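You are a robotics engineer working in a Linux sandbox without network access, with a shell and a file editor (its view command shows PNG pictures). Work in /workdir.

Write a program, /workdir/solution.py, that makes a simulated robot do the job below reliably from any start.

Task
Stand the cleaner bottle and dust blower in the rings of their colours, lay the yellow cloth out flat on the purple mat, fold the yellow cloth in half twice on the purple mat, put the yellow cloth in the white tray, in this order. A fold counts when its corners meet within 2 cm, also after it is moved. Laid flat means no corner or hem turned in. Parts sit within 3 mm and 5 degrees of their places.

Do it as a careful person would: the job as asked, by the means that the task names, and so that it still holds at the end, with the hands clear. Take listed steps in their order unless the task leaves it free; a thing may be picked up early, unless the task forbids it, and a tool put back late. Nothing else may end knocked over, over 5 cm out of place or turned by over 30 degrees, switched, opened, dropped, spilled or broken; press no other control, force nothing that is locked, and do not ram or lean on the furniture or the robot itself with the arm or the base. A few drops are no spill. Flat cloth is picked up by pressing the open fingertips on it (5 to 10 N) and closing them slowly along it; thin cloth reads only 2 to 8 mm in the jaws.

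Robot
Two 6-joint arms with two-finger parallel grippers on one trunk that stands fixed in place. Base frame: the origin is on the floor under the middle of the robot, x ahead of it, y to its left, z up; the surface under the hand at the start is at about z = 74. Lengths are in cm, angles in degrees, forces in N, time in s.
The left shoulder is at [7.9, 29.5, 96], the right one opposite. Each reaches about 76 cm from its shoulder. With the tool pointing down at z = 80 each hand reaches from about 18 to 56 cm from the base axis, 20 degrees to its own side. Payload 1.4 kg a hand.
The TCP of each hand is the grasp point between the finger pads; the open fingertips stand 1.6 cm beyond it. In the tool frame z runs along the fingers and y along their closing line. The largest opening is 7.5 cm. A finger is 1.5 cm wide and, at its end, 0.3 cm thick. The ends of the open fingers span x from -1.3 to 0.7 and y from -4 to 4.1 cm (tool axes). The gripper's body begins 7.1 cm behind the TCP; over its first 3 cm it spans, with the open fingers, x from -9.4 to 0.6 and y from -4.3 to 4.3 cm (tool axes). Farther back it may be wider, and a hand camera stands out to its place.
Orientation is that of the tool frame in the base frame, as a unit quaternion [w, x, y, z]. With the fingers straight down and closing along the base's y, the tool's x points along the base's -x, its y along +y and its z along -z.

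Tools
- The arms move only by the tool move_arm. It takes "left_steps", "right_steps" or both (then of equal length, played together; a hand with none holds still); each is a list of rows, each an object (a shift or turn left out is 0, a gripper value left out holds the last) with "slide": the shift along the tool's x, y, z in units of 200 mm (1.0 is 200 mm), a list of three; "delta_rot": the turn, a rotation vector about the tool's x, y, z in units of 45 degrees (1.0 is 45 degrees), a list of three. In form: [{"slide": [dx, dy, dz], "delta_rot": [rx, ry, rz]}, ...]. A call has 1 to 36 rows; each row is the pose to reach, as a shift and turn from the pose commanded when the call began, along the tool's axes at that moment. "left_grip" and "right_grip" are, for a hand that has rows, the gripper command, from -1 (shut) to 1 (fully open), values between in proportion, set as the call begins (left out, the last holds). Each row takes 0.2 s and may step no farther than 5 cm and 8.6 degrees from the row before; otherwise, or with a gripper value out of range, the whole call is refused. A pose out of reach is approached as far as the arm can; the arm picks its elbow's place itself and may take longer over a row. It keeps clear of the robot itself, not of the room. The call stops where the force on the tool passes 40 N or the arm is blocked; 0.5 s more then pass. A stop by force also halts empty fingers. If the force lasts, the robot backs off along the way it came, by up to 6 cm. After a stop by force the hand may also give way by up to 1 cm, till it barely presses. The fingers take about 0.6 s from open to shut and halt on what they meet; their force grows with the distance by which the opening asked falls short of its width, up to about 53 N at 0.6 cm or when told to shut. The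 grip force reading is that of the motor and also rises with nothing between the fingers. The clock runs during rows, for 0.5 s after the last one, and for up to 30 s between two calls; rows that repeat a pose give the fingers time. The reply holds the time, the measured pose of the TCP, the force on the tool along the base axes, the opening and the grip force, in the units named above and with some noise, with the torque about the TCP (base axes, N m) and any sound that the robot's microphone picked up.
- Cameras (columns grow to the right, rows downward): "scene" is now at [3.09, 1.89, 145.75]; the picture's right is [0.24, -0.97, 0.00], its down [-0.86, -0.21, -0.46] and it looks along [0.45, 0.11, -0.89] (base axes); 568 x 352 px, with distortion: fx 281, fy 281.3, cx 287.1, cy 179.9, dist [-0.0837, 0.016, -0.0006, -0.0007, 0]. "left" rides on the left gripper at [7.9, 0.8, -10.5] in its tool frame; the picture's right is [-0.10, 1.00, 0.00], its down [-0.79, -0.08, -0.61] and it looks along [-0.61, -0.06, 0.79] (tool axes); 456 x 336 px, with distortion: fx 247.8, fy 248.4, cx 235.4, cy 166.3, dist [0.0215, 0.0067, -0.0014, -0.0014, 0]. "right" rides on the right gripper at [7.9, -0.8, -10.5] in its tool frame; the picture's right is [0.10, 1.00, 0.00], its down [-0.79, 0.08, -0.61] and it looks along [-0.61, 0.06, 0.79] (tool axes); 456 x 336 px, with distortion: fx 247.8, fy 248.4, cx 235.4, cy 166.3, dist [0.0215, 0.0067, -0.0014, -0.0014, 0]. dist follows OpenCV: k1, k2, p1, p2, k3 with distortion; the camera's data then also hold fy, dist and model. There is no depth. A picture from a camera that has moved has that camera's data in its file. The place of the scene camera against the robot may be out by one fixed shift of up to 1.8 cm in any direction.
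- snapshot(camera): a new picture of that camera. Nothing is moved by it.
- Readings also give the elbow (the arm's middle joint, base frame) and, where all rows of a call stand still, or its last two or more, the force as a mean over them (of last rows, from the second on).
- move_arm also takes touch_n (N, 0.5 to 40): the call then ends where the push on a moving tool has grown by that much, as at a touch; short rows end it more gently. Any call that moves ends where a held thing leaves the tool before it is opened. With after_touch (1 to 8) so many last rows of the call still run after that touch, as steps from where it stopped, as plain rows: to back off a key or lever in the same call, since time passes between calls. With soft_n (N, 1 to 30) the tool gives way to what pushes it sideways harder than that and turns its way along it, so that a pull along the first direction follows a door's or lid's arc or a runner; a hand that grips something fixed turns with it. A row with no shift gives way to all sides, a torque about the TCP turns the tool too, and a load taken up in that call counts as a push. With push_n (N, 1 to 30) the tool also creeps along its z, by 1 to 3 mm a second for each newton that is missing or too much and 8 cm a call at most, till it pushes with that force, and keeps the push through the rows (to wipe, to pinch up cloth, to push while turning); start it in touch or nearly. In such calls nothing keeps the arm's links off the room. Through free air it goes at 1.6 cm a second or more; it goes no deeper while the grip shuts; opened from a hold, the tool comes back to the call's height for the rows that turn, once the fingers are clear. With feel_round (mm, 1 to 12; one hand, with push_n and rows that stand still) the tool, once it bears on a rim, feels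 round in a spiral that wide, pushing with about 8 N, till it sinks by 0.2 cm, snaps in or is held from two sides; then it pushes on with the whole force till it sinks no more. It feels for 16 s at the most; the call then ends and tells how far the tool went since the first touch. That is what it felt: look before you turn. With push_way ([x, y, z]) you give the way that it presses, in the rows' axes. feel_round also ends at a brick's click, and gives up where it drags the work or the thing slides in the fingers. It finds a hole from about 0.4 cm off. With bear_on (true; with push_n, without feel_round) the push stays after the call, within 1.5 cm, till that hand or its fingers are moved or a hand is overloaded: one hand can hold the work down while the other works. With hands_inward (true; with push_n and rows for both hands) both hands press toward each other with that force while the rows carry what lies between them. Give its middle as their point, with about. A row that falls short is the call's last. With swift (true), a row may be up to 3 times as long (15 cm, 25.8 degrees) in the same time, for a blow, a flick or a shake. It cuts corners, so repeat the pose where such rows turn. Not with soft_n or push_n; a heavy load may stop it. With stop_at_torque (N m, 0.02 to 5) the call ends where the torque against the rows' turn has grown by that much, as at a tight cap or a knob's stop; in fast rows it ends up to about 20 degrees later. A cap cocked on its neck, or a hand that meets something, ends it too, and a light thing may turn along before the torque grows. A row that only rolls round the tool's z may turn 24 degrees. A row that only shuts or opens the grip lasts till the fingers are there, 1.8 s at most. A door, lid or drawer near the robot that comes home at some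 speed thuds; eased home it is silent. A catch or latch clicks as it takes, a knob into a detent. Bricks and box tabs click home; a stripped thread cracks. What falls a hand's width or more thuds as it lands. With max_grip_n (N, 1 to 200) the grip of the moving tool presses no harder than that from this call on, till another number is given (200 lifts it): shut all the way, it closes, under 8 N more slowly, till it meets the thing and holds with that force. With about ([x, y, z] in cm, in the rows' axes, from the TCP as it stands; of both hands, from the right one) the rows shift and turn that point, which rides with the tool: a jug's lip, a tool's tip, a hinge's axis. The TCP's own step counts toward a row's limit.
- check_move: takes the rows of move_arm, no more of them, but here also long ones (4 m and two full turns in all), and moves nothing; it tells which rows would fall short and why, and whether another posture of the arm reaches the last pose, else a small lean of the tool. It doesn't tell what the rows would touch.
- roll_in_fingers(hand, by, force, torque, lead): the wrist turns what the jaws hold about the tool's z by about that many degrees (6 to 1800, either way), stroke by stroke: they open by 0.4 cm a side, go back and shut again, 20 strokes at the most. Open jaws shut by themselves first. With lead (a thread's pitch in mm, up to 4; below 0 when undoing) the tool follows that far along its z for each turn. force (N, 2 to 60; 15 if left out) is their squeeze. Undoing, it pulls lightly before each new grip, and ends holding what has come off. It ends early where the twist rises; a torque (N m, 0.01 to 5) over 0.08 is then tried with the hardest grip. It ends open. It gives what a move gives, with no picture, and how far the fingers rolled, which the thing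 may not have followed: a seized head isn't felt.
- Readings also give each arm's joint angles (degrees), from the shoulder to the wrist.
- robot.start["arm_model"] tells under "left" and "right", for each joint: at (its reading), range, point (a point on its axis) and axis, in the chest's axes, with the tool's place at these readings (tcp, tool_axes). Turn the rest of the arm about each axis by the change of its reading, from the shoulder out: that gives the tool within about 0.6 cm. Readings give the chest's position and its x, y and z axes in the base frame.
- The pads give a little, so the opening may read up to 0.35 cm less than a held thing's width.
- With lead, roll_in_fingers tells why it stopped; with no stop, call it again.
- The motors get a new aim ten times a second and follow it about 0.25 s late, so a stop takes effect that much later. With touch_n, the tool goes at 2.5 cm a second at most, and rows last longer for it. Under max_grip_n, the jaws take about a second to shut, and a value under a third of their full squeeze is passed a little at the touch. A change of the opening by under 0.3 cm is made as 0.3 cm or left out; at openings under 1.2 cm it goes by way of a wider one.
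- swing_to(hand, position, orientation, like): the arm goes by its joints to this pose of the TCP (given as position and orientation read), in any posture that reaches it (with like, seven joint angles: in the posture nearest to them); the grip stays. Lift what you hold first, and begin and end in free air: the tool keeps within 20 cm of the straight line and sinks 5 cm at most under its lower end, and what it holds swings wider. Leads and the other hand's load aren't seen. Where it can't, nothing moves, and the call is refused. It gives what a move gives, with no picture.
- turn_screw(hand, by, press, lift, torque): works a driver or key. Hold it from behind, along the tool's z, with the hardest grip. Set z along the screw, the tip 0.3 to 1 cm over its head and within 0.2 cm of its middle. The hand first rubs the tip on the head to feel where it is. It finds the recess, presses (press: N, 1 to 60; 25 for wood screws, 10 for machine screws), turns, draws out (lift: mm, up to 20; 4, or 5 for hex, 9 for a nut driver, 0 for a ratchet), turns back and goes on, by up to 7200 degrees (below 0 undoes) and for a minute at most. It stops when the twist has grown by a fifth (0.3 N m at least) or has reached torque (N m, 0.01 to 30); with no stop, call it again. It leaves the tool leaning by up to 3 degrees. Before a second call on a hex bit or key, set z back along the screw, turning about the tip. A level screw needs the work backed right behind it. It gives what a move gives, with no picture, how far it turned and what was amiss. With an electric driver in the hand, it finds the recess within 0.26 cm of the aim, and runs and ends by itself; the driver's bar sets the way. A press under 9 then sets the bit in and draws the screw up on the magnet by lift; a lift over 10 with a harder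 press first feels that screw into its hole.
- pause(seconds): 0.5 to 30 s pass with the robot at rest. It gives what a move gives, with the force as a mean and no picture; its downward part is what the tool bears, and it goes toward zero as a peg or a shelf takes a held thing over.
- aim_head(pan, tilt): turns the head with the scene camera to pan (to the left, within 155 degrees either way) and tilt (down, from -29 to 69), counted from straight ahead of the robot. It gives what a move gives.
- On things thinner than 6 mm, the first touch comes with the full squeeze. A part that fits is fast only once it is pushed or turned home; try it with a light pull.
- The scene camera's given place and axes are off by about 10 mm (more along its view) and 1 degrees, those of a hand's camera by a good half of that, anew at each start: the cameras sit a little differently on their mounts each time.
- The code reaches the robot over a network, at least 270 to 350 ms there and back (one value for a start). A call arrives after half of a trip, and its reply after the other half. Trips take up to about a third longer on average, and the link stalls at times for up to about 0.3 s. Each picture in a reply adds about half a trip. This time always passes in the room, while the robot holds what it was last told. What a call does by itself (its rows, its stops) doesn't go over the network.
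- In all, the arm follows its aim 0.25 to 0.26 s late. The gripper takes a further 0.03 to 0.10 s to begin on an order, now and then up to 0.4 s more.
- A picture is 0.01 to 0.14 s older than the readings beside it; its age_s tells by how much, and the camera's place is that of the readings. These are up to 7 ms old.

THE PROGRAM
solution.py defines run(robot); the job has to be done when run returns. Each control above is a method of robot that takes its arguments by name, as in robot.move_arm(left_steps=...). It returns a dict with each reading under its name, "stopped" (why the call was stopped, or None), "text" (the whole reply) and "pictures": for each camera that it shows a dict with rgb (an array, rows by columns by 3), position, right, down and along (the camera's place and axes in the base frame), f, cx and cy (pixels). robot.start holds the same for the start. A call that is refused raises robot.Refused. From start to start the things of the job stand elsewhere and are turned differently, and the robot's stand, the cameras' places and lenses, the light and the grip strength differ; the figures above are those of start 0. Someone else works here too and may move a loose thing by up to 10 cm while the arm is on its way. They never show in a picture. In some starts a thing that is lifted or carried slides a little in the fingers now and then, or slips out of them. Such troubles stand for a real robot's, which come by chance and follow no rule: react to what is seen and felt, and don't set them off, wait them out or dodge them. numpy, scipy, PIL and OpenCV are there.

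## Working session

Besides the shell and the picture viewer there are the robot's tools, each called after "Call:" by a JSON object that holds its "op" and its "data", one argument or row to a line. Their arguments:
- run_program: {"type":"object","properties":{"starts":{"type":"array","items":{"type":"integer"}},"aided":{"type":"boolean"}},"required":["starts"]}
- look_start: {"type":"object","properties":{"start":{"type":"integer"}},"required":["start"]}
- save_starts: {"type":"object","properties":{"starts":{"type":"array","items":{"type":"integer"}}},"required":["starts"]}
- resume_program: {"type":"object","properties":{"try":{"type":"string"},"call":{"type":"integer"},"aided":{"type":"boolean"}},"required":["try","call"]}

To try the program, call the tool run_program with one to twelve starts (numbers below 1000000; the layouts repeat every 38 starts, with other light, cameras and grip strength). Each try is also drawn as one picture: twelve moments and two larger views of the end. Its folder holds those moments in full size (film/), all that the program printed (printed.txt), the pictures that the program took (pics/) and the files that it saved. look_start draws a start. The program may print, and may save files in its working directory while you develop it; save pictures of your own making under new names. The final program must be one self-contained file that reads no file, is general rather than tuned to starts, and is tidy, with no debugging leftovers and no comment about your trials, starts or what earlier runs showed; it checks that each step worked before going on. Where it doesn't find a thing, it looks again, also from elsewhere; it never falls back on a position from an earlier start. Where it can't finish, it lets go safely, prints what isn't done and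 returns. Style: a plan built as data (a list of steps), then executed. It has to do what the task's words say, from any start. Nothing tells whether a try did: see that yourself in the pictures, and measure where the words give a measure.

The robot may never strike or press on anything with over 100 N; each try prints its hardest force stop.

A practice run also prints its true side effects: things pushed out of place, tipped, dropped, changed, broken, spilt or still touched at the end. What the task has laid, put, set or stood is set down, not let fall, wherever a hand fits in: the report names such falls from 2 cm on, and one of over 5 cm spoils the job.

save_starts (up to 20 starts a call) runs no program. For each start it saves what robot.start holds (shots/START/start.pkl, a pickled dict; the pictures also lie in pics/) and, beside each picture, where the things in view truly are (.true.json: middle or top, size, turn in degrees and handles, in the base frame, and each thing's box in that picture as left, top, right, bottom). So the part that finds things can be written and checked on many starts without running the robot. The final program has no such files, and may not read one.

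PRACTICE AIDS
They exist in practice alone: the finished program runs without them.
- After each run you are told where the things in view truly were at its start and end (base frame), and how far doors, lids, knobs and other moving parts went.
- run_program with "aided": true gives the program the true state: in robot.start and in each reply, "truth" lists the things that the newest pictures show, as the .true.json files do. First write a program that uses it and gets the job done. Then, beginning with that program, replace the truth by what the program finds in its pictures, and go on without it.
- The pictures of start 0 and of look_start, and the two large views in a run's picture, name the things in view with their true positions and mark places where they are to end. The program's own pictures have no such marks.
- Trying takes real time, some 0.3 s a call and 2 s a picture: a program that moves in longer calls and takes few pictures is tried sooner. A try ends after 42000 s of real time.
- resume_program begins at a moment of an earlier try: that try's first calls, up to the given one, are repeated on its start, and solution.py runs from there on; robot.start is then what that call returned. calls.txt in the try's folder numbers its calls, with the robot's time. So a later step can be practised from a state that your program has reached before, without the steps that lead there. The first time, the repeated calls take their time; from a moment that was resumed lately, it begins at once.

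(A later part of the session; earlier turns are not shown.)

View /workdir/view/a.png

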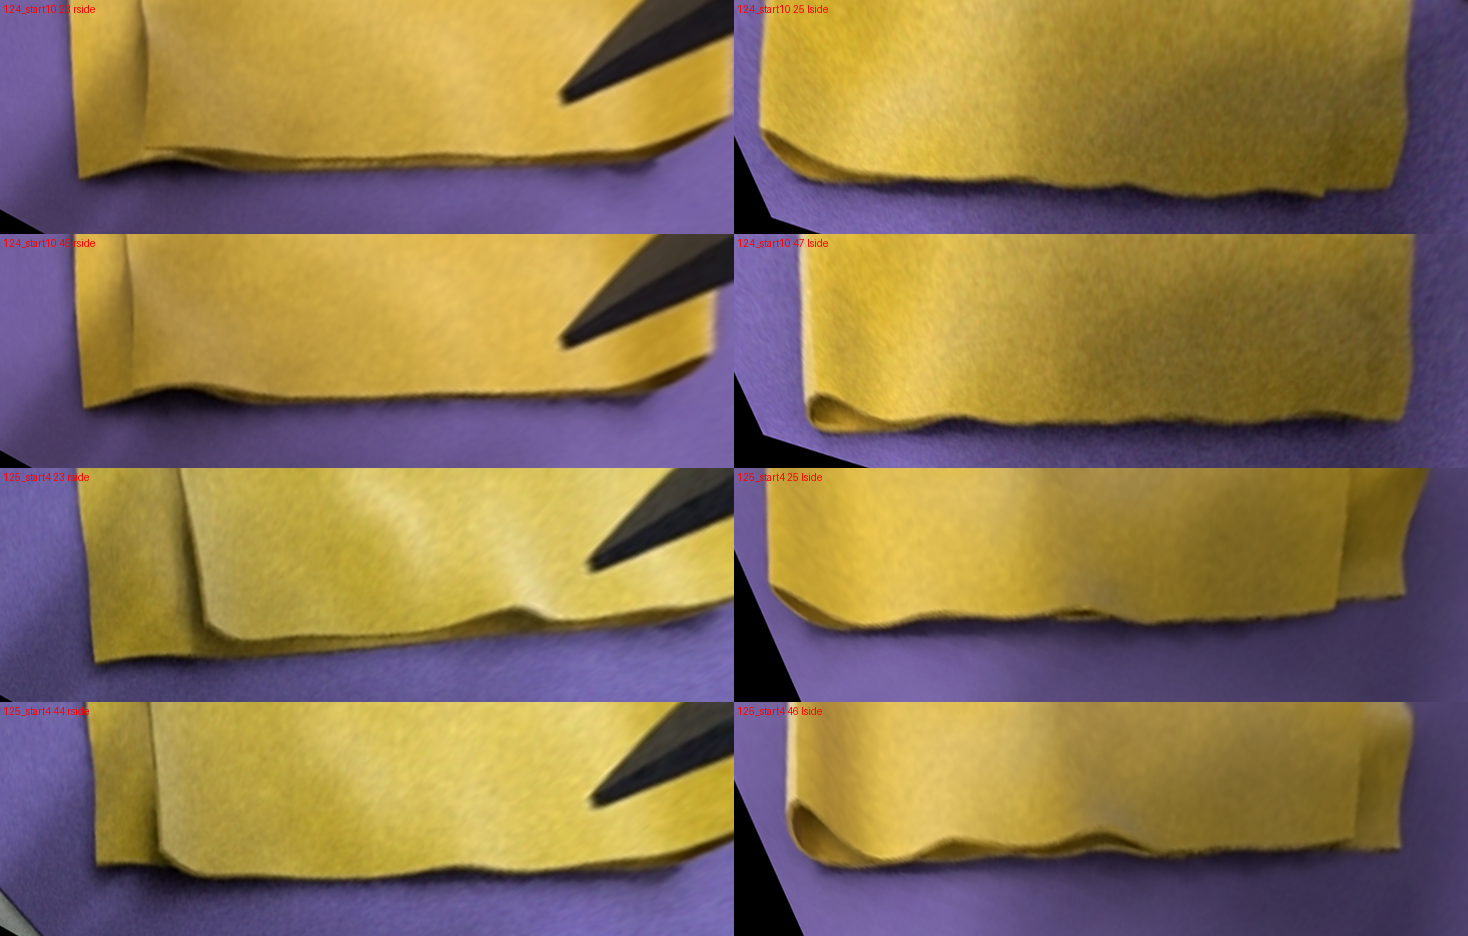

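```bash
cd /workdir; wc -l src/*.py; cat src/85_fold.py
```

```text
   244 src/10_geometry.py
   137 src/20_rig.py
   176 src/30_survey.py
   208 src/40_things.py
   162 src/50_sheet.py
   180 src/60_job.py
   305 src/70_stand.py
   464 src/80_cloth.py
   166 src/85_fold.py
    35 src/90_plan.py
  2077 total


HALF = 17.7                 # the width of a folded half
BARE = 0.6                  # how far the lower hem is to stand out, so that a pinch takes both layers
FIRST_WAY = 50              # the first fold is laid askew, so that both arms get at the line of the second
SECOND_WAY = 145            # the way in which the second fold is laid
CREASE = 3.5                # the opening from which a fold's line is pinched up; from a wider one it strays
TAUT = 0.6                  # how far each hand is sent outward along that line
SCOOP = 2.8                 # the opening that takes all layers between the fingers


class Folder(Draper):
    """Folds the flat cloth twice and draws it into the tray."""

    def lying(self, way, depth, width, leeway, what):
        """The edges of the cloth, if it lies on the mat with these measures along a way and across it."""
        quad = Quad(self.survey_bench(), self.survey.mat_yaw + way)
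        inner = quad.corners + 0.4 * leeway * unit(quad.middle - quad.corners)
        if not (quad.measures(depth, width, leeway) and quad.ragged < leeway + 0.3 and self.on_mat(inner)):
            raise Setback(f"the yellow cloth does not lie {what} on the mat")
        return quad

    @staticmethod
    def stations(grip, middle, ahead, end, way, tilt):
        """Fingertips on the way that lifts a fold's line, turns it and lays it down at an end, the hems trailing."""
        (point, axes), rows = grip, []
        point = point + TAUT * unit(point - middle)
        hung = end - 22 * way
        for place, height, turned, tilted in ((middle, 10, 0, 0), ((2 * middle + hung) / 3, 18, 0.3, 0), (hung, 21.5, 1, 0),
                                              (end - 21 * way, 17, 1, 0.3), (end - 8.5 * way, 5, 1, 1), (end - way, 2, 1, 1),
                                              (end, 1.5, 1, 1)):
            spin = turn(UP * turned * wrap(bearing(way) - bearing(ahead)))
            rows.append((place + spin[:2, :2] @ (point - middle), height, turn(at(left_of(way), 0) * tilt * tilted) @ spin @ axes))
        return rows

    def fold(self, ahead, end, way, tilt):
        """Lifts the cloth by the line that both hands hold; the half that lay ahead of it comes to lie underneath."""
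        middle = np.mean([self.place_of(hand) for hand in HANDS], 0)
        ways = {hand: [self.above(*row) for row in self.stations((self.place_of(hand), self.worker.tips(hand)[1]), middle, ahead, end, way, tilt)]
                for hand in HANDS}
        self.carry({hand: rows[:3] for hand, rows in ways.items()}, step=2, hold=2)
        self.carry({hand: rows[3:] for hand, rows in ways.items()}, step=1.6, hold=1)
        self.rig.grip(HANDS, 3)
        self.worker.sweep({hand: [shifted(rows[-1], at(way * tilt / 10, 2))] for hand, rows in ways.items()}, step=1.5)
        self.rise(HANDS)

    def hem_misses(self, quad, aside):
        """How far the upper half is to go toward the fold, at a distance right and left of its middle."""
        middle = quad.corners[[0, 3]].mean(0)
        self.hover({"right": middle}, {"right": facing(bearing(quad.ahead), 25)}, 5)
        bare = bare_hem(self.survey.look("right"), self.worker.table + 0.2, middle, quad.ahead, (-aside, aside))
        if bare is None:
            bare = np.minimum(2 * (HALF - 0.2 - quad.sides[[0, 2]]), -0.1)
        return dict(zip(("right", "left"), BARE - bare))

    def match_hems(self):
        """Slides the upper half of the first fold till the lower hem stands out evenly and by very little."""
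        aside = SIDE / 2 - 5
        for attempt in range(6):
            quad = self.lying(FIRST_WAY, HALF + 0.5, SIDE + 0.5, 3.5, "folded")
            misses = self.hem_misses(quad, aside)
            slack = 1 + attempt / 6
            if abs(misses["left"] + misses["right"]) < 0.3 * slack and abs(misses["left"] - misses["right"]) < 0.5 * slack:
                return
            fold, twist = quad.corners[1:3].mean(0), (misses["left"] - misses["right"]) / (2 * aside)
            depths = {hand: 4 if miss > -0.2 else 13 for hand, miss in misses.items()}
            points = {hand: fold - depths[hand] * quad.ahead + sign * aside * quad.left for hand, sign in SIGN.items()}
            axes = {hand: self.worker.reaching(hand, self.above(points[hand] + 3 * quad.ahead, 0, facing(bearing(-quad.left), 8)))[1]
                    for hand in HANDS}
            self.hover(points, axes, 3.5, opening=0)
            self.press(points, axes, 4, 0.3)
            self.slide({hand: (1.2 * miss + 0.25 * np.sign(miss)) * quad.ahead + twist * depths[hand] * quad.left
                        for hand, miss in misses.items() if abs(miss) > 0.12})
            self.rise(HANDS, 5)
        raise Setback("the hems of the yellow cloth do not meet")

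    def middle_of(self, hand, place, inward, axes):
        """The middle of a long edge, as seen by the hand that is to pinch it."""
        position, _ = self.touching(place, axes, 0)
        self.worker.travel(hand, (position - 12.5 * axes[:, 2], axes), opening=0, hold=1, max_grip_n=200)
        sheet, along = self.sheet(hand), left_of(inward)
        ends = [side * sheet.edge_offset(place + 5 * inward - side * HALF * along, side * along, 3) for side in (1, -1)]
        return place + np.mean(ends) * along + np.mean([sheet.edge_offset(place + aside * along, inward, 2.5) for aside in (-4, 4)]) * inward

    def fold_once(self):
        """Lifts the cloth by its middle line, lays it down folded and matches its hems."""
        quad = self.lying(0, SIDE, SIDE, 1.6, "flat")
        places = {"left": quad.corners[2:].mean(0), "right": quad.corners[:2].mean(0)}
        axes = {hand: facing(bearing(-sign * quad.left), 8) for hand, sign in SIGN.items()}
        points = {hand: self.middle_of(hand, places[hand], -sign * quad.left, axes[hand]) - INSET * sign * quad.left for hand, sign in SIGN.items()}
        self.hover(points, axes, 4, CREASE)
        self.pinch(points, axes, (FIRM, FIRM))
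        way = heading(self.survey.mat_yaw + FIRST_WAY)
        middle = self.spot(max(41.5, self.near + 20), min(self.robot_line + 4, self.tray_side - 20))
        self.fold(quad.ahead, middle + (HALF / 2 - 1.2) * way, way, 0)
        self.match_hems()
        self.lying(FIRST_WAY, HALF, SIDE, 1.7, "folded")

    def edge_near(self, hand, place, inward, axes, opening):
        """The point of an edge that a hand finds near a place when it hovers there."""
        self.hover({hand: place}, {hand: axes}, 4, opening)
        sheet = self.sheet(hand, 0.15)
        return place + inward * np.mean([sheet.edge_offset(place + aside * left_of(inward), inward, 2.5) for aside in (-4, 4)])

    def pinch_layers(self, hand, place, inward, axes, depths):
        """Pinches both layers of the strip with the fingertips' lowest corners just inside of its edge."""
        edge = self.edge_near(hand, place, inward, axes, GATHER)
        corner = 0.7 * np.sign(-axes[2, 0]) * axes[:2, 0]
        for depth in depths:
            self.press({hand: edge + depth * inward - corner}, {hand: axes}, FIRM, 0.3)
            self.bear_down([hand], FIRM, hold=7, opening=0)
            if self.arms[hand].gap >= EMPTY:
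                return self.held.add(hand)
            self.worker.sweep({hand: [self.above(self.place_of(hand) - inward, 2, axes)]})
            self.rig.grip([hand], GATHER)
        raise Setback("the fingers came up empty")

    def fold_twice(self):
        """Pinches the strip across its middle, at the lower hem that stands out and at the fold, and lays it down by that line."""
        quad = self.lying(FIRST_WAY, HALF, SIDE, 1.7, "folded")
        yaw, spine = bearing(quad.ahead), quad.corners[1:3].mean(0)
        self.pinch_layers("right", quad.corners[[0, 3]].mean(0), quad.ahead, facing(yaw, 30), (0.22, 0.42, 0.65))
        axes = max(facing(yaw, -20), facing(yaw + 180, 20), key=lambda axes: min(self.arms["left"].slack(self.touching(spine, axes, 4)), 4))
        self.pinch_layers("left", spine, -quad.ahead, axes, (0.6, 1.2))
        end = self.spot(41, min(self.robot_line + 6, self.tray_side - 22))
        self.fold(quad.left, end, heading(self.survey.mat_yaw + SECOND_WAY), 30)
        self.lying(SECOND_WAY, HALF, HALF, 2.2, "folded twice")

    def in_compartment(self):
        """Whether the folded cloth lies in the tray's large compartment."""
        middle, yaw = self.worker.in_tray(CLOTH_SPOT), self.worker.tray[1]
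        quad = Quad(Sheet(self.worker.overview(), self.survey, TRAY_FLOOR + 0.4), yaw)
        inside = np.abs((quad.corners - middle[:2]) @ turn([0, 0, yaw])[:2, :2]).max() < COMPARTMENT / 2 + 0.5
        return inside and quad.measures(HALF, HALF, 2.8)

    @staticmethod
    def leading(way, tilt):
        """Tool axes for a hand that leads along a way with one finger above the other."""
        return turn(at(heading(way + 90), 0) * tilt) @ facing(way - 90)

    def scoop(self, quad):
        """Slips the lower finger under the last fold and shuts the jaws on all layers; gives how far in they hold."""
        edge, way, axes = quad.corners[1:3].mean(0), quad.ahead, self.leading(bearing(quad.ahead), 57)
        lower = axes[:, 1] * (SCOOP / 2 + 0.3)
        start = edge + 1.3 * way - lower[:2]
        self.hover({"left": start + way}, {"left": axes}, 5, SCOOP)
        self.press({"left": start}, {"left": axes}, 3, -lower[2])
        self.slide({"left": -3.3 * way}, 3, step=0.2)
        self.rig.grip(["left"], 0)
        self.held.add("left")
        return (edge - self.fingertips("left")[:2]) @ way

    def draw_into_tray(self):
        """Draws the cloth by its last fold over the tray's rim, so that its layers stay together."""
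        worker, quad = self.worker, self.lying(SECOND_WAY, HALF, HALF, 2.2, "folded twice")
        end = HALF / 2 - self.scoop(quad)
        first, last = bearing(quad.ahead), worker.tray[1] + 90
        way = [self.above(self.place_of("left") + 5 * unit(quad.ahead + heading(last)), 3, self.leading(first + wrap(last - first) / 4, 52))]
        way += [(worker.in_tray((CLOTH_SPOT[0], aside), height), self.leading(last + askew, tilt))
                for aside, height, askew, tilt in ((-19, 5, 15, 48), (-12, 5.5, 5, 46), (end - 8, 4.5, 0, 44), (end, 2.4, 0, 38))]
        self.carry({"left": way}, step=1.2, hold=1)
        self.rig.grip(["left"], 2)
        worker.sweep({"left": [shifted(way[-1], at(3.3 * heading(last), 2.8))]}, step=0.8)
        self.rise(["left"])
        if not self.in_compartment():
            raise Setback("the yellow cloth does not lie folded in the tray")
```

```bash
cd /workdir; cat src/10_geometry.py src/20_rig.py
```

```text
import collections
import itertools
import math

import cv2
import numpy as np
from scipy.spatial.transform import Rotation

HANDS = ("left", "right")
SIGN = {"left": 1, "right": -1}
UP = np.array([0.0, 0.0, 1.0])
FINGERS_DOWN = np.diag([-1.0, 1.0, -1.0])
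TIP = 1.6             # the fingertips stand this far beyond the TCP
JAWS = 7.5            # largest opening

# Hue and its leeway, range of saturation, range of brightness.
COLOURS = {"purple": (266, 30, (0.2, 1), (0.1, 1)), "yellow": (48, 17, (0.28, 1), (0.06, 1)),
           "red": (2, 20, (0.4, 1), (0.08, 1)), "blue": (214, 21, (0.33, 1), (0.1, 1)),
           "pale": (0, 180, (0, 0.27), (0.25, 1)), "black": (0, 180, (0, 1), (0, 0.27))}


class Trouble(Exception):
    """A step cannot be finished."""


class Setback(Exception):
    """One attempt at a step has failed."""


# ---------------------------------------------------------------- geometry

def turn(vector):
    """Rotation matrix of a rotation vector in degrees."""
    return Rotation.from_rotvec(np.array(vector, float), degrees=True).as_matrix()


def turn_of(matrix):
    return Rotation.from_matrix(matrix).as_rotvec(degrees=True)


def unit(v):
    v = np.asarray(v, float)
    return v / (np.linalg.norm(v, axis=-1, keepdims=True) + 1e-12)


def length(v):
    return np.linalg.norm(v, axis=-1)


def heading(degrees):
    return np.array([math.cos(math.radians(degrees)), math.sin(math.radians(degrees))])


def bearing(v):
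    return math.degrees(math.atan2(v[1], v[0]))


def wrap(degrees, period=360.0):
    return (degrees + period / 2) % period - period / 2


def left_of(v):
    v = np.asarray(v, float)
    return np.stack([-v[..., 1], v[..., 0]], -1)


def at(xy, z):
    xy = np.asarray(xy, float)[..., :2]
    return np.concatenate([xy, np.broadcast_to(z, xy.shape[:-1])[..., None]], -1)


def facing(yaw, lean=0.0, roll=0.0):
    """Tool axes with the camera looking along yaw and the fingers leaning that way from straight down."""
    return turn([0, 0, yaw]) @ turn([0, -lean, 0]) @ FINGERS_DOWN @ turn([0, 0, roll])


def other(hand):
    return HANDS[hand == "left"]


class Linkage:
    """Closed-form kinematics of one arm, with its lengths taken from the arm model."""

    JOINTS = [0, 1, 3, 4, 5, 6]

    def __init__(self, model, chest):
        points = np.array(model["point"], float)[self.JOINTS] + chest
        axes = unit(np.array(model["axis"], float)[self.JOINTS])
        self.limits = np.array(model["range"], float)[self.JOINTS]
        self.base = points[0, :2]
        self.sign = np.sign(axes[0, 2])
        self.shoulder = np.array([length(points[1, :2] - self.base), points[1, 2]])
        self.upper = length(points[2] - points[1])
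        self.fore = length(points[3] - points[2])
        reading = np.array(model["at"], float)[self.JOINTS]
        out = at(heading(self.sign * reading[0]), 0)
        forearm = points[3] - points[2]
        self.crook = reading[1] + reading[2] - math.degrees(math.atan2(forearm @ out, forearm[2]))
        wrist = points[4] + axes[4] * ((points[3] - points[4]) @ axes[4])
        self.link = length(wrist - points[3])
        self.wrist = np.array(model["tool_axes"], float) @ (wrist - chest - model["tcp"])

    def chain(self, q):
        """Shoulder, elbow and both wrist joints, then the TCP and the tool axes."""
        yaw = self.sign * q[0]
        out = at(heading(yaw), 0)
        joints = [at(self.base, self.shoulder[1]) + out * self.shoulder[0]]
        pitch = q[1] + q[2] + q[3]
        for size, angle in ((self.upper, q[1]), (self.fore, q[1] + q[2] - self.crook), (self.link, pitch)):
            joints.append(joints[-1] + size * (out * math.sin(math.radians(angle)) + UP * math.cos(math.radians(angle))))
        first, second, third = turn([[0, 0, yaw], [0, pitch - 180, 0], [self.sign * (90 - q[4]), 0, 0]])
        axes = first @ second @ third @ FINGERS_DOWN @ turn([0, 0, self.sign * q[5]])
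        return np.array(joints), joints[-1] - axes @ self.wrist, axes

    def forward(self, q):
        return self.chain(q)[1:]

    def inverse(self, position, axes):
        """Joint angles for a tool pose; a negative elbow angle says that it is too far away."""
        wrist = position + axes @ self.wrist
        yaw = bearing(wrist[:2] - self.base)
        out = at(heading(yaw), 0)
        along = axes[:, 2]
        pitch = math.atan2(along @ out, along[2]) % (2 * math.pi)
        swing = math.degrees(math.asin(np.clip(along[:2] @ left_of(out), -1, 1)))
        r = length(wrist[:2] - self.base) - self.shoulder[0] - self.link * math.sin(pitch)
        z = wrist[2] - self.shoulder[1] - self.link * math.cos(pitch)
        cosine = (r * r + z * z - self.upper ** 2 - self.fore ** 2) / (2 * self.upper * self.fore)
        bend = math.acos(min(max(cosine, -1), 1))
        shoulder = math.degrees(math.atan2(r, z) - math.atan2(self.fore * math.sin(bend), self.upper + self.fore * math.cos(bend)))
        elbow = math.degrees(bend) + self.crook - 200 * max(cosine - 1, 0)
        back = out * math.cos(pitch) - UP * math.sin(pitch)
        roll = math.degrees(math.atan2(-(back @ axes[:, 1]), back @ axes[:, 0]))
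        return np.array([self.sign * yaw, shoulder, elbow, math.degrees(pitch) - shoulder - elbow,
                         90 - self.sign * swing, self.sign * roll])

    def slack(self, q):
        """Degrees left before a joint ends or the elbow is straight."""
        return min((q - self.limits[:, 0]).min(), (self.limits[:, 1] - q).min(), q[2] - self.crook - 12)


class View:
    """A picture with its camera: projects points of the room and casts rays through pixels."""

    def __init__(self, picture):
        self.rgb = np.asarray(picture["rgb"])
        self.given = (np.array(picture["position"], float),
                      Rotation.from_matrix(np.array([picture[k] for k in ("right", "down", "along")], float).T).as_matrix())
        self.position, self.axes = self.given
        self.focal = picture["f"]
        self.lens = np.array([[picture["f"], 0, picture["cx"]], [0, picture.get("fy", picture["f"]), picture["cy"]], [0, 0, 1.0]])
        self.distortion = np.array(picture.get("dist", np.zeros(5)), float)
        self.smooth = cv2.GaussianBlur(self.rgb.astype(np.float32), (0, 0), 0.7)
        self.hue, self.saturation, self.value = cv2.split(cv2.cvtColor(self.smooth / 255, cv2.COLOR_RGB2HSV))
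        self.colours = {}
        self.covered = np.zeros(self.hue.shape, np.uint8)

    def project(self, points):
        local = (np.asarray(points, float) - self.position) @ self.axes
        x, y = np.moveaxis(local[..., :2] / np.maximum(local[..., 2:], 1e-3), -1, 0)
        r2 = np.minimum(x * x + y * y, 2.5)
        k1, k2, p1, p2, k3 = self.distortion
        gain = 1 + r2 * (k1 + r2 * (k2 + r2 * k3))
        u = x * gain + 2 * p1 * x * y + p2 * (r2 + 2 * x * x)
        v = y * gain + p1 * (r2 + 2 * y * y) + 2 * p2 * x * y
        return np.stack([u, v], -1) * self.lens.diagonal()[:2] + self.lens[:2, 2]

    def local_rays(self, pixels):
        pixels = np.asarray(pixels, float)
        if not pixels.size:
            return np.zeros((0, 3))
        flat = cv2.undistortPointsIter(pixels.reshape(-1, 1, 2), self.lens, self.distortion, None, None,
                                       (cv2.TERM_CRITERIA_COUNT, 12, 0))
        return unit(at(flat.reshape(pixels.shape), 1.0))

    def rays(self, pixels):
        return self.local_rays(pixels) @ self.axes.T

    def on_plane(self, pixels, z):
        rays = self.rays(pixels)
        return self.position + rays * ((z - self.position[2]) / np.minimum(rays[..., 2:], -1e-3))

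    def shows(self, pixels, margin=2):
        height, width = self.hue.shape
        within = np.all((pixels >= margin) & (pixels <= np.array([width, height]) - 1 - margin), -1)
        return within & (sample(self.covered, pixels) < 0.5)

    def mask_out(self, points):
        """From now on, what lies behind the hull of these points counts as out of sight."""
        cv2.fillConvexPoly(self.covered, cv2.convexHull(np.clip(self.project(points), -2000, 2000).astype(np.int32)), 1)

    def colour(self, name):
        """Which pixels have a named colour."""
        if name not in self.colours:
            hue, width, saturation, value = COLOURS[name]
            self.colours[name] = ((np.abs(wrap(self.hue - hue)) <= width) & (self.saturation >= saturation[0]) &
                                  (self.saturation <= saturation[1]) & (self.value >= value[0]) & (self.value <= value[1]))
        return self.colours[name]


def crossing(views, points):
    """Where the first camera's ray to its point passes the second's, and by how much it misses."""
    near, far = (unit(point - view.position) for view, point in zip(views, points))
    along, _, miss = np.linalg.solve(np.c_[near, -far, unit(np.cross(near, far))], views[1].position - views[0].position)
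    return views[0].position + along * near, miss


def sample(image, pixels):
    """Values of an image between its pixels; zero outside of it."""
    spots = np.asarray(pixels, np.float32)
    rows = spots.reshape(-1, spots.shape[-2] if spots.ndim > 1 else 1, 2)
    if not rows.size:
        return np.zeros(spots.shape[:-1] + image.shape[2:])
    return cv2.remap(np.asarray(image, np.float32), rows, None, cv2.INTER_LINEAR).reshape(spots.shape[:-1] + image.shape[2:])


def outlines(mask, least=100):
    found = cv2.findContours(mask.astype(np.uint8), cv2.RETR_EXTERNAL, cv2.CHAIN_APPROX_NONE)[0]
    return sorted((c[:, 0].astype(float) for c in found if cv2.contourArea(c) >= least), key=len, reverse=True)


def outward(outline, span=3):
    """Unit normals of a closed outline."""
    normals = unit(left_of(np.roll(outline, -span, 0) - np.roll(outline, span, 0)))
    return -normals * np.sign(cv2.contourArea(outline.astype(np.float32), True))


def steepest(image, pixels, normals, reach):
    """Where a grey image rises most along each normal, or a coloured one changes most, and by how much a pixel."""
    steps = np.arange(-reach - 0.5, reach + 0.51, 0.25)
    values = sample(image, pixels[:, None] + steps[:, None] * normals[:, None])
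    rise = values[:, 4:] - values[:, :-4]
    if rise.ndim == 3:
        rise = length(rise)
    peak = rise.max(1)
    near = np.abs(np.arange(rise.shape[1]) - rise.argmax(1)[:, None]) < 8
    weight = np.clip(rise - 0.7 * peak[:, None], 0, None) * near
    return pixels + normals * (weight @ steps[2:-2] / (weight.sum(1) + 1e-9))[:, None], peak


def grid(reach, step):
    """Points of a square grid round the origin."""
    ticks = np.arange(-reach, reach + step / 2, step)
    return np.stack(np.meshgrid(ticks, ticks, indexing="ij"), -1).reshape(-1, 2)


# ---------------------------------------------------------------- the robot

# Balls (x, y, z, radius in the tool's frame) that cover a finger, from its inner face on, and the rest of the hand.
FINGER_BALLS = np.array([(0, 0.15, 1, 0.6), (-1, 0.7, -2, 1.4), (-1, 1, -5.5, 1.5), (-4, 1, -5.5, 1.5), (-8, 1, -7, 1.5)])
HAND_BALLS = np.array([(-4.4, 0, -12, 4.6), (-4.4, 0, -17, 4.5), (8, 0, -11, 2.4)])
LIMB_RADII = (7.0, 5.5, 4.5)


def hand_balls(opening=JAWS):
    finger = FINGER_BALLS + [0, opening / 2, 0, 0]
    return np.vstack([finger, finger * [1, -1, 1, 1], HAND_BALLS])


def room_between(a, b):
    """The least distance between two sets of balls."""
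    return (length(a[:, None, :3] - b[:, :3]) - a[:, 3:] - b[:, 3]).min()


class Arm:
    """One arm: its linkage, its calibration and the pose that it was last told."""

    def __init__(self, hand, start):
        self.hand = hand
        self.linkage = Linkage(start["arm_model"][hand], np.array(start["chest position"], float))
        self.offsets = np.zeros(6)
        self.take(start)
        self.told = self.read
        self.adrift = False

    def take(self, reply):
        w, x, y, z = reply[self.hand + "_orientation"]
        self.read = np.array(reply[self.hand + "_position"], float), Rotation.from_quat([x, y, z, w]).as_matrix()
        self.joints = self.linkage.inverse(*self.read)
        self.gap = reply[self.hand + "_finger_gap"]
        self.force = np.array(reply.get(self.hand + "_mean force", reply[self.hand + "_ft_force"]), float)

    @property
    def pose(self):
        """Where the tool truly is."""
        return self.linkage.forward(self.joints + self.offsets)

    @property
    def goal(self):
        """Where the tool would truly be if it had followed its last command exactly."""
        return self.linkage.forward(self.linkage.inverse(*self.told) + self.offsets)

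    def command_for(self, pose):
        q = self.linkage.inverse(*pose)
        if q[2] <= self.linkage.crook:
            return pose
        return self.linkage.forward(q - self.offsets)

    def slack(self, pose):
        return self.linkage.slack(self.linkage.inverse(*pose) - self.offsets)

    def bearing_to(self, point):
        return bearing(np.asarray(point)[:2] - self.linkage.base)

    def balls(self, pose):
        """Balls that cover the whole arm when its tool has a pose."""
        joints, hand = self.linkage.chain(self.linkage.inverse(*pose))[0], hand_balls(4.5)
        limbs = [np.c_[np.linspace(a, b, 6), np.full(6, radius)] for a, b, radius in zip(joints, joints[1:], LIMB_RADII)]
        return np.vstack(limbs + [np.c_[pose[0] + hand[:, :3] @ pose[1].T, hand[:, 3]]])


def between(a, b, share):
    return a[0] + (b[0] - a[0]) * share, a[1] @ turn(turn_of(a[1].T @ b[1]) * share)


def shifted(pose, shift):
    return pose[0] + shift, pose[1]


def in_steps(starts, legs, step, twist=7.5):
    """Cuts the legs of a way into steps; a leg holds one pose for each hand."""
    rows = []
    for leg in legs:
        count = max(max(length(b[0] - a[0]) / step, length(turn_of(a[1].T @ b[1])) / twist) for a, b in zip(starts, leg))
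        count = max(1, math.ceil(count))
        rows += [[between(a, b, (i + 1) / count) for a, b in zip(starts, leg)] for i in range(count)]
        starts = leg
    return rows


class Rig:
    """The robot, moved by true poses in the base frame."""

    def __init__(self, robot):
        self.robot = robot
        self.arms = {hand: Arm(hand, robot.start) for hand in HANDS}

    def call(self, name, **arguments):
        reply = getattr(self.robot, name)(**arguments)
        if "left_position" in reply:
            for arm in self.arms.values():
                arm.take(reply)
        return reply

    def move(self, ways, step=3.5, hold=0, opening=None, exact=False, **options):
        """Moves the hands through their way points, step cm a row; says whether they got through.

        With exact, the command makes up for how far each hand now rests off its last command."""
        arms = [self.arms[hand] for hand in ways]
        ways = [way if isinstance(way, list) else [way] for way in ways.values()]
        if exact:
            ways = [[shifted(pose, np.clip(arm.goal[0] - arm.pose[0], -1, 1)) for pose in way] for arm, way in zip(arms, ways)]
        rows = in_steps([arm.goal for arm in arms], zip(*ways), step)
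        rows = [[arm.command_for(pose) for arm, pose in zip(arms, row)] for row in rows + rows[-1:] * hold]
        rows = in_steps([arm.told for arm in arms], rows, 4.9, 8.4)
        for first in range(0, len(rows), 36):
            part = rows[first:first + 36]
            arguments = dict(options)
            for arm, poses in zip(arms, zip(*part)):
                position, axes = arm.told
                arguments[arm.hand + "_steps"] = [{"slide": ((p - position) @ axes / 20).round(6).tolist(),
                                                   "delta_rot": (turn_of(axes.T @ a) / 45).round(6).tolist()} for p, a in poses]
                if opening is not None:
                    arguments[arm.hand + "_grip"] = 2 * opening / JAWS - 1
            reply = self.call("move_arm", **arguments)
            yielding = "push_n" in options or "soft_n" in options
            short = bool(reply["stopped"])
            for arm, pose in zip(arms, part[-1]):
                short |= not yielding and (length(arm.read[0] - pose[0]) > 2.5 or length(turn_of(arm.read[1].T @ pose[1])) > 8)
            for arm, pose in zip(arms, part[-1]):
                arm.told = arm.read if short or yielding or arm.adrift else pose
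                arm.adrift = short or yielding
            if short:
                return False
        return True

    def grip(self, hands, opening, **options):
        """Opens or shuts fingers with the hands at rest."""
        for hand in hands:
            options.update({hand + "_steps": [{}], hand + "_grip": 2 * opening / JAWS - 1})
        self.call("move_arm", **options)
```

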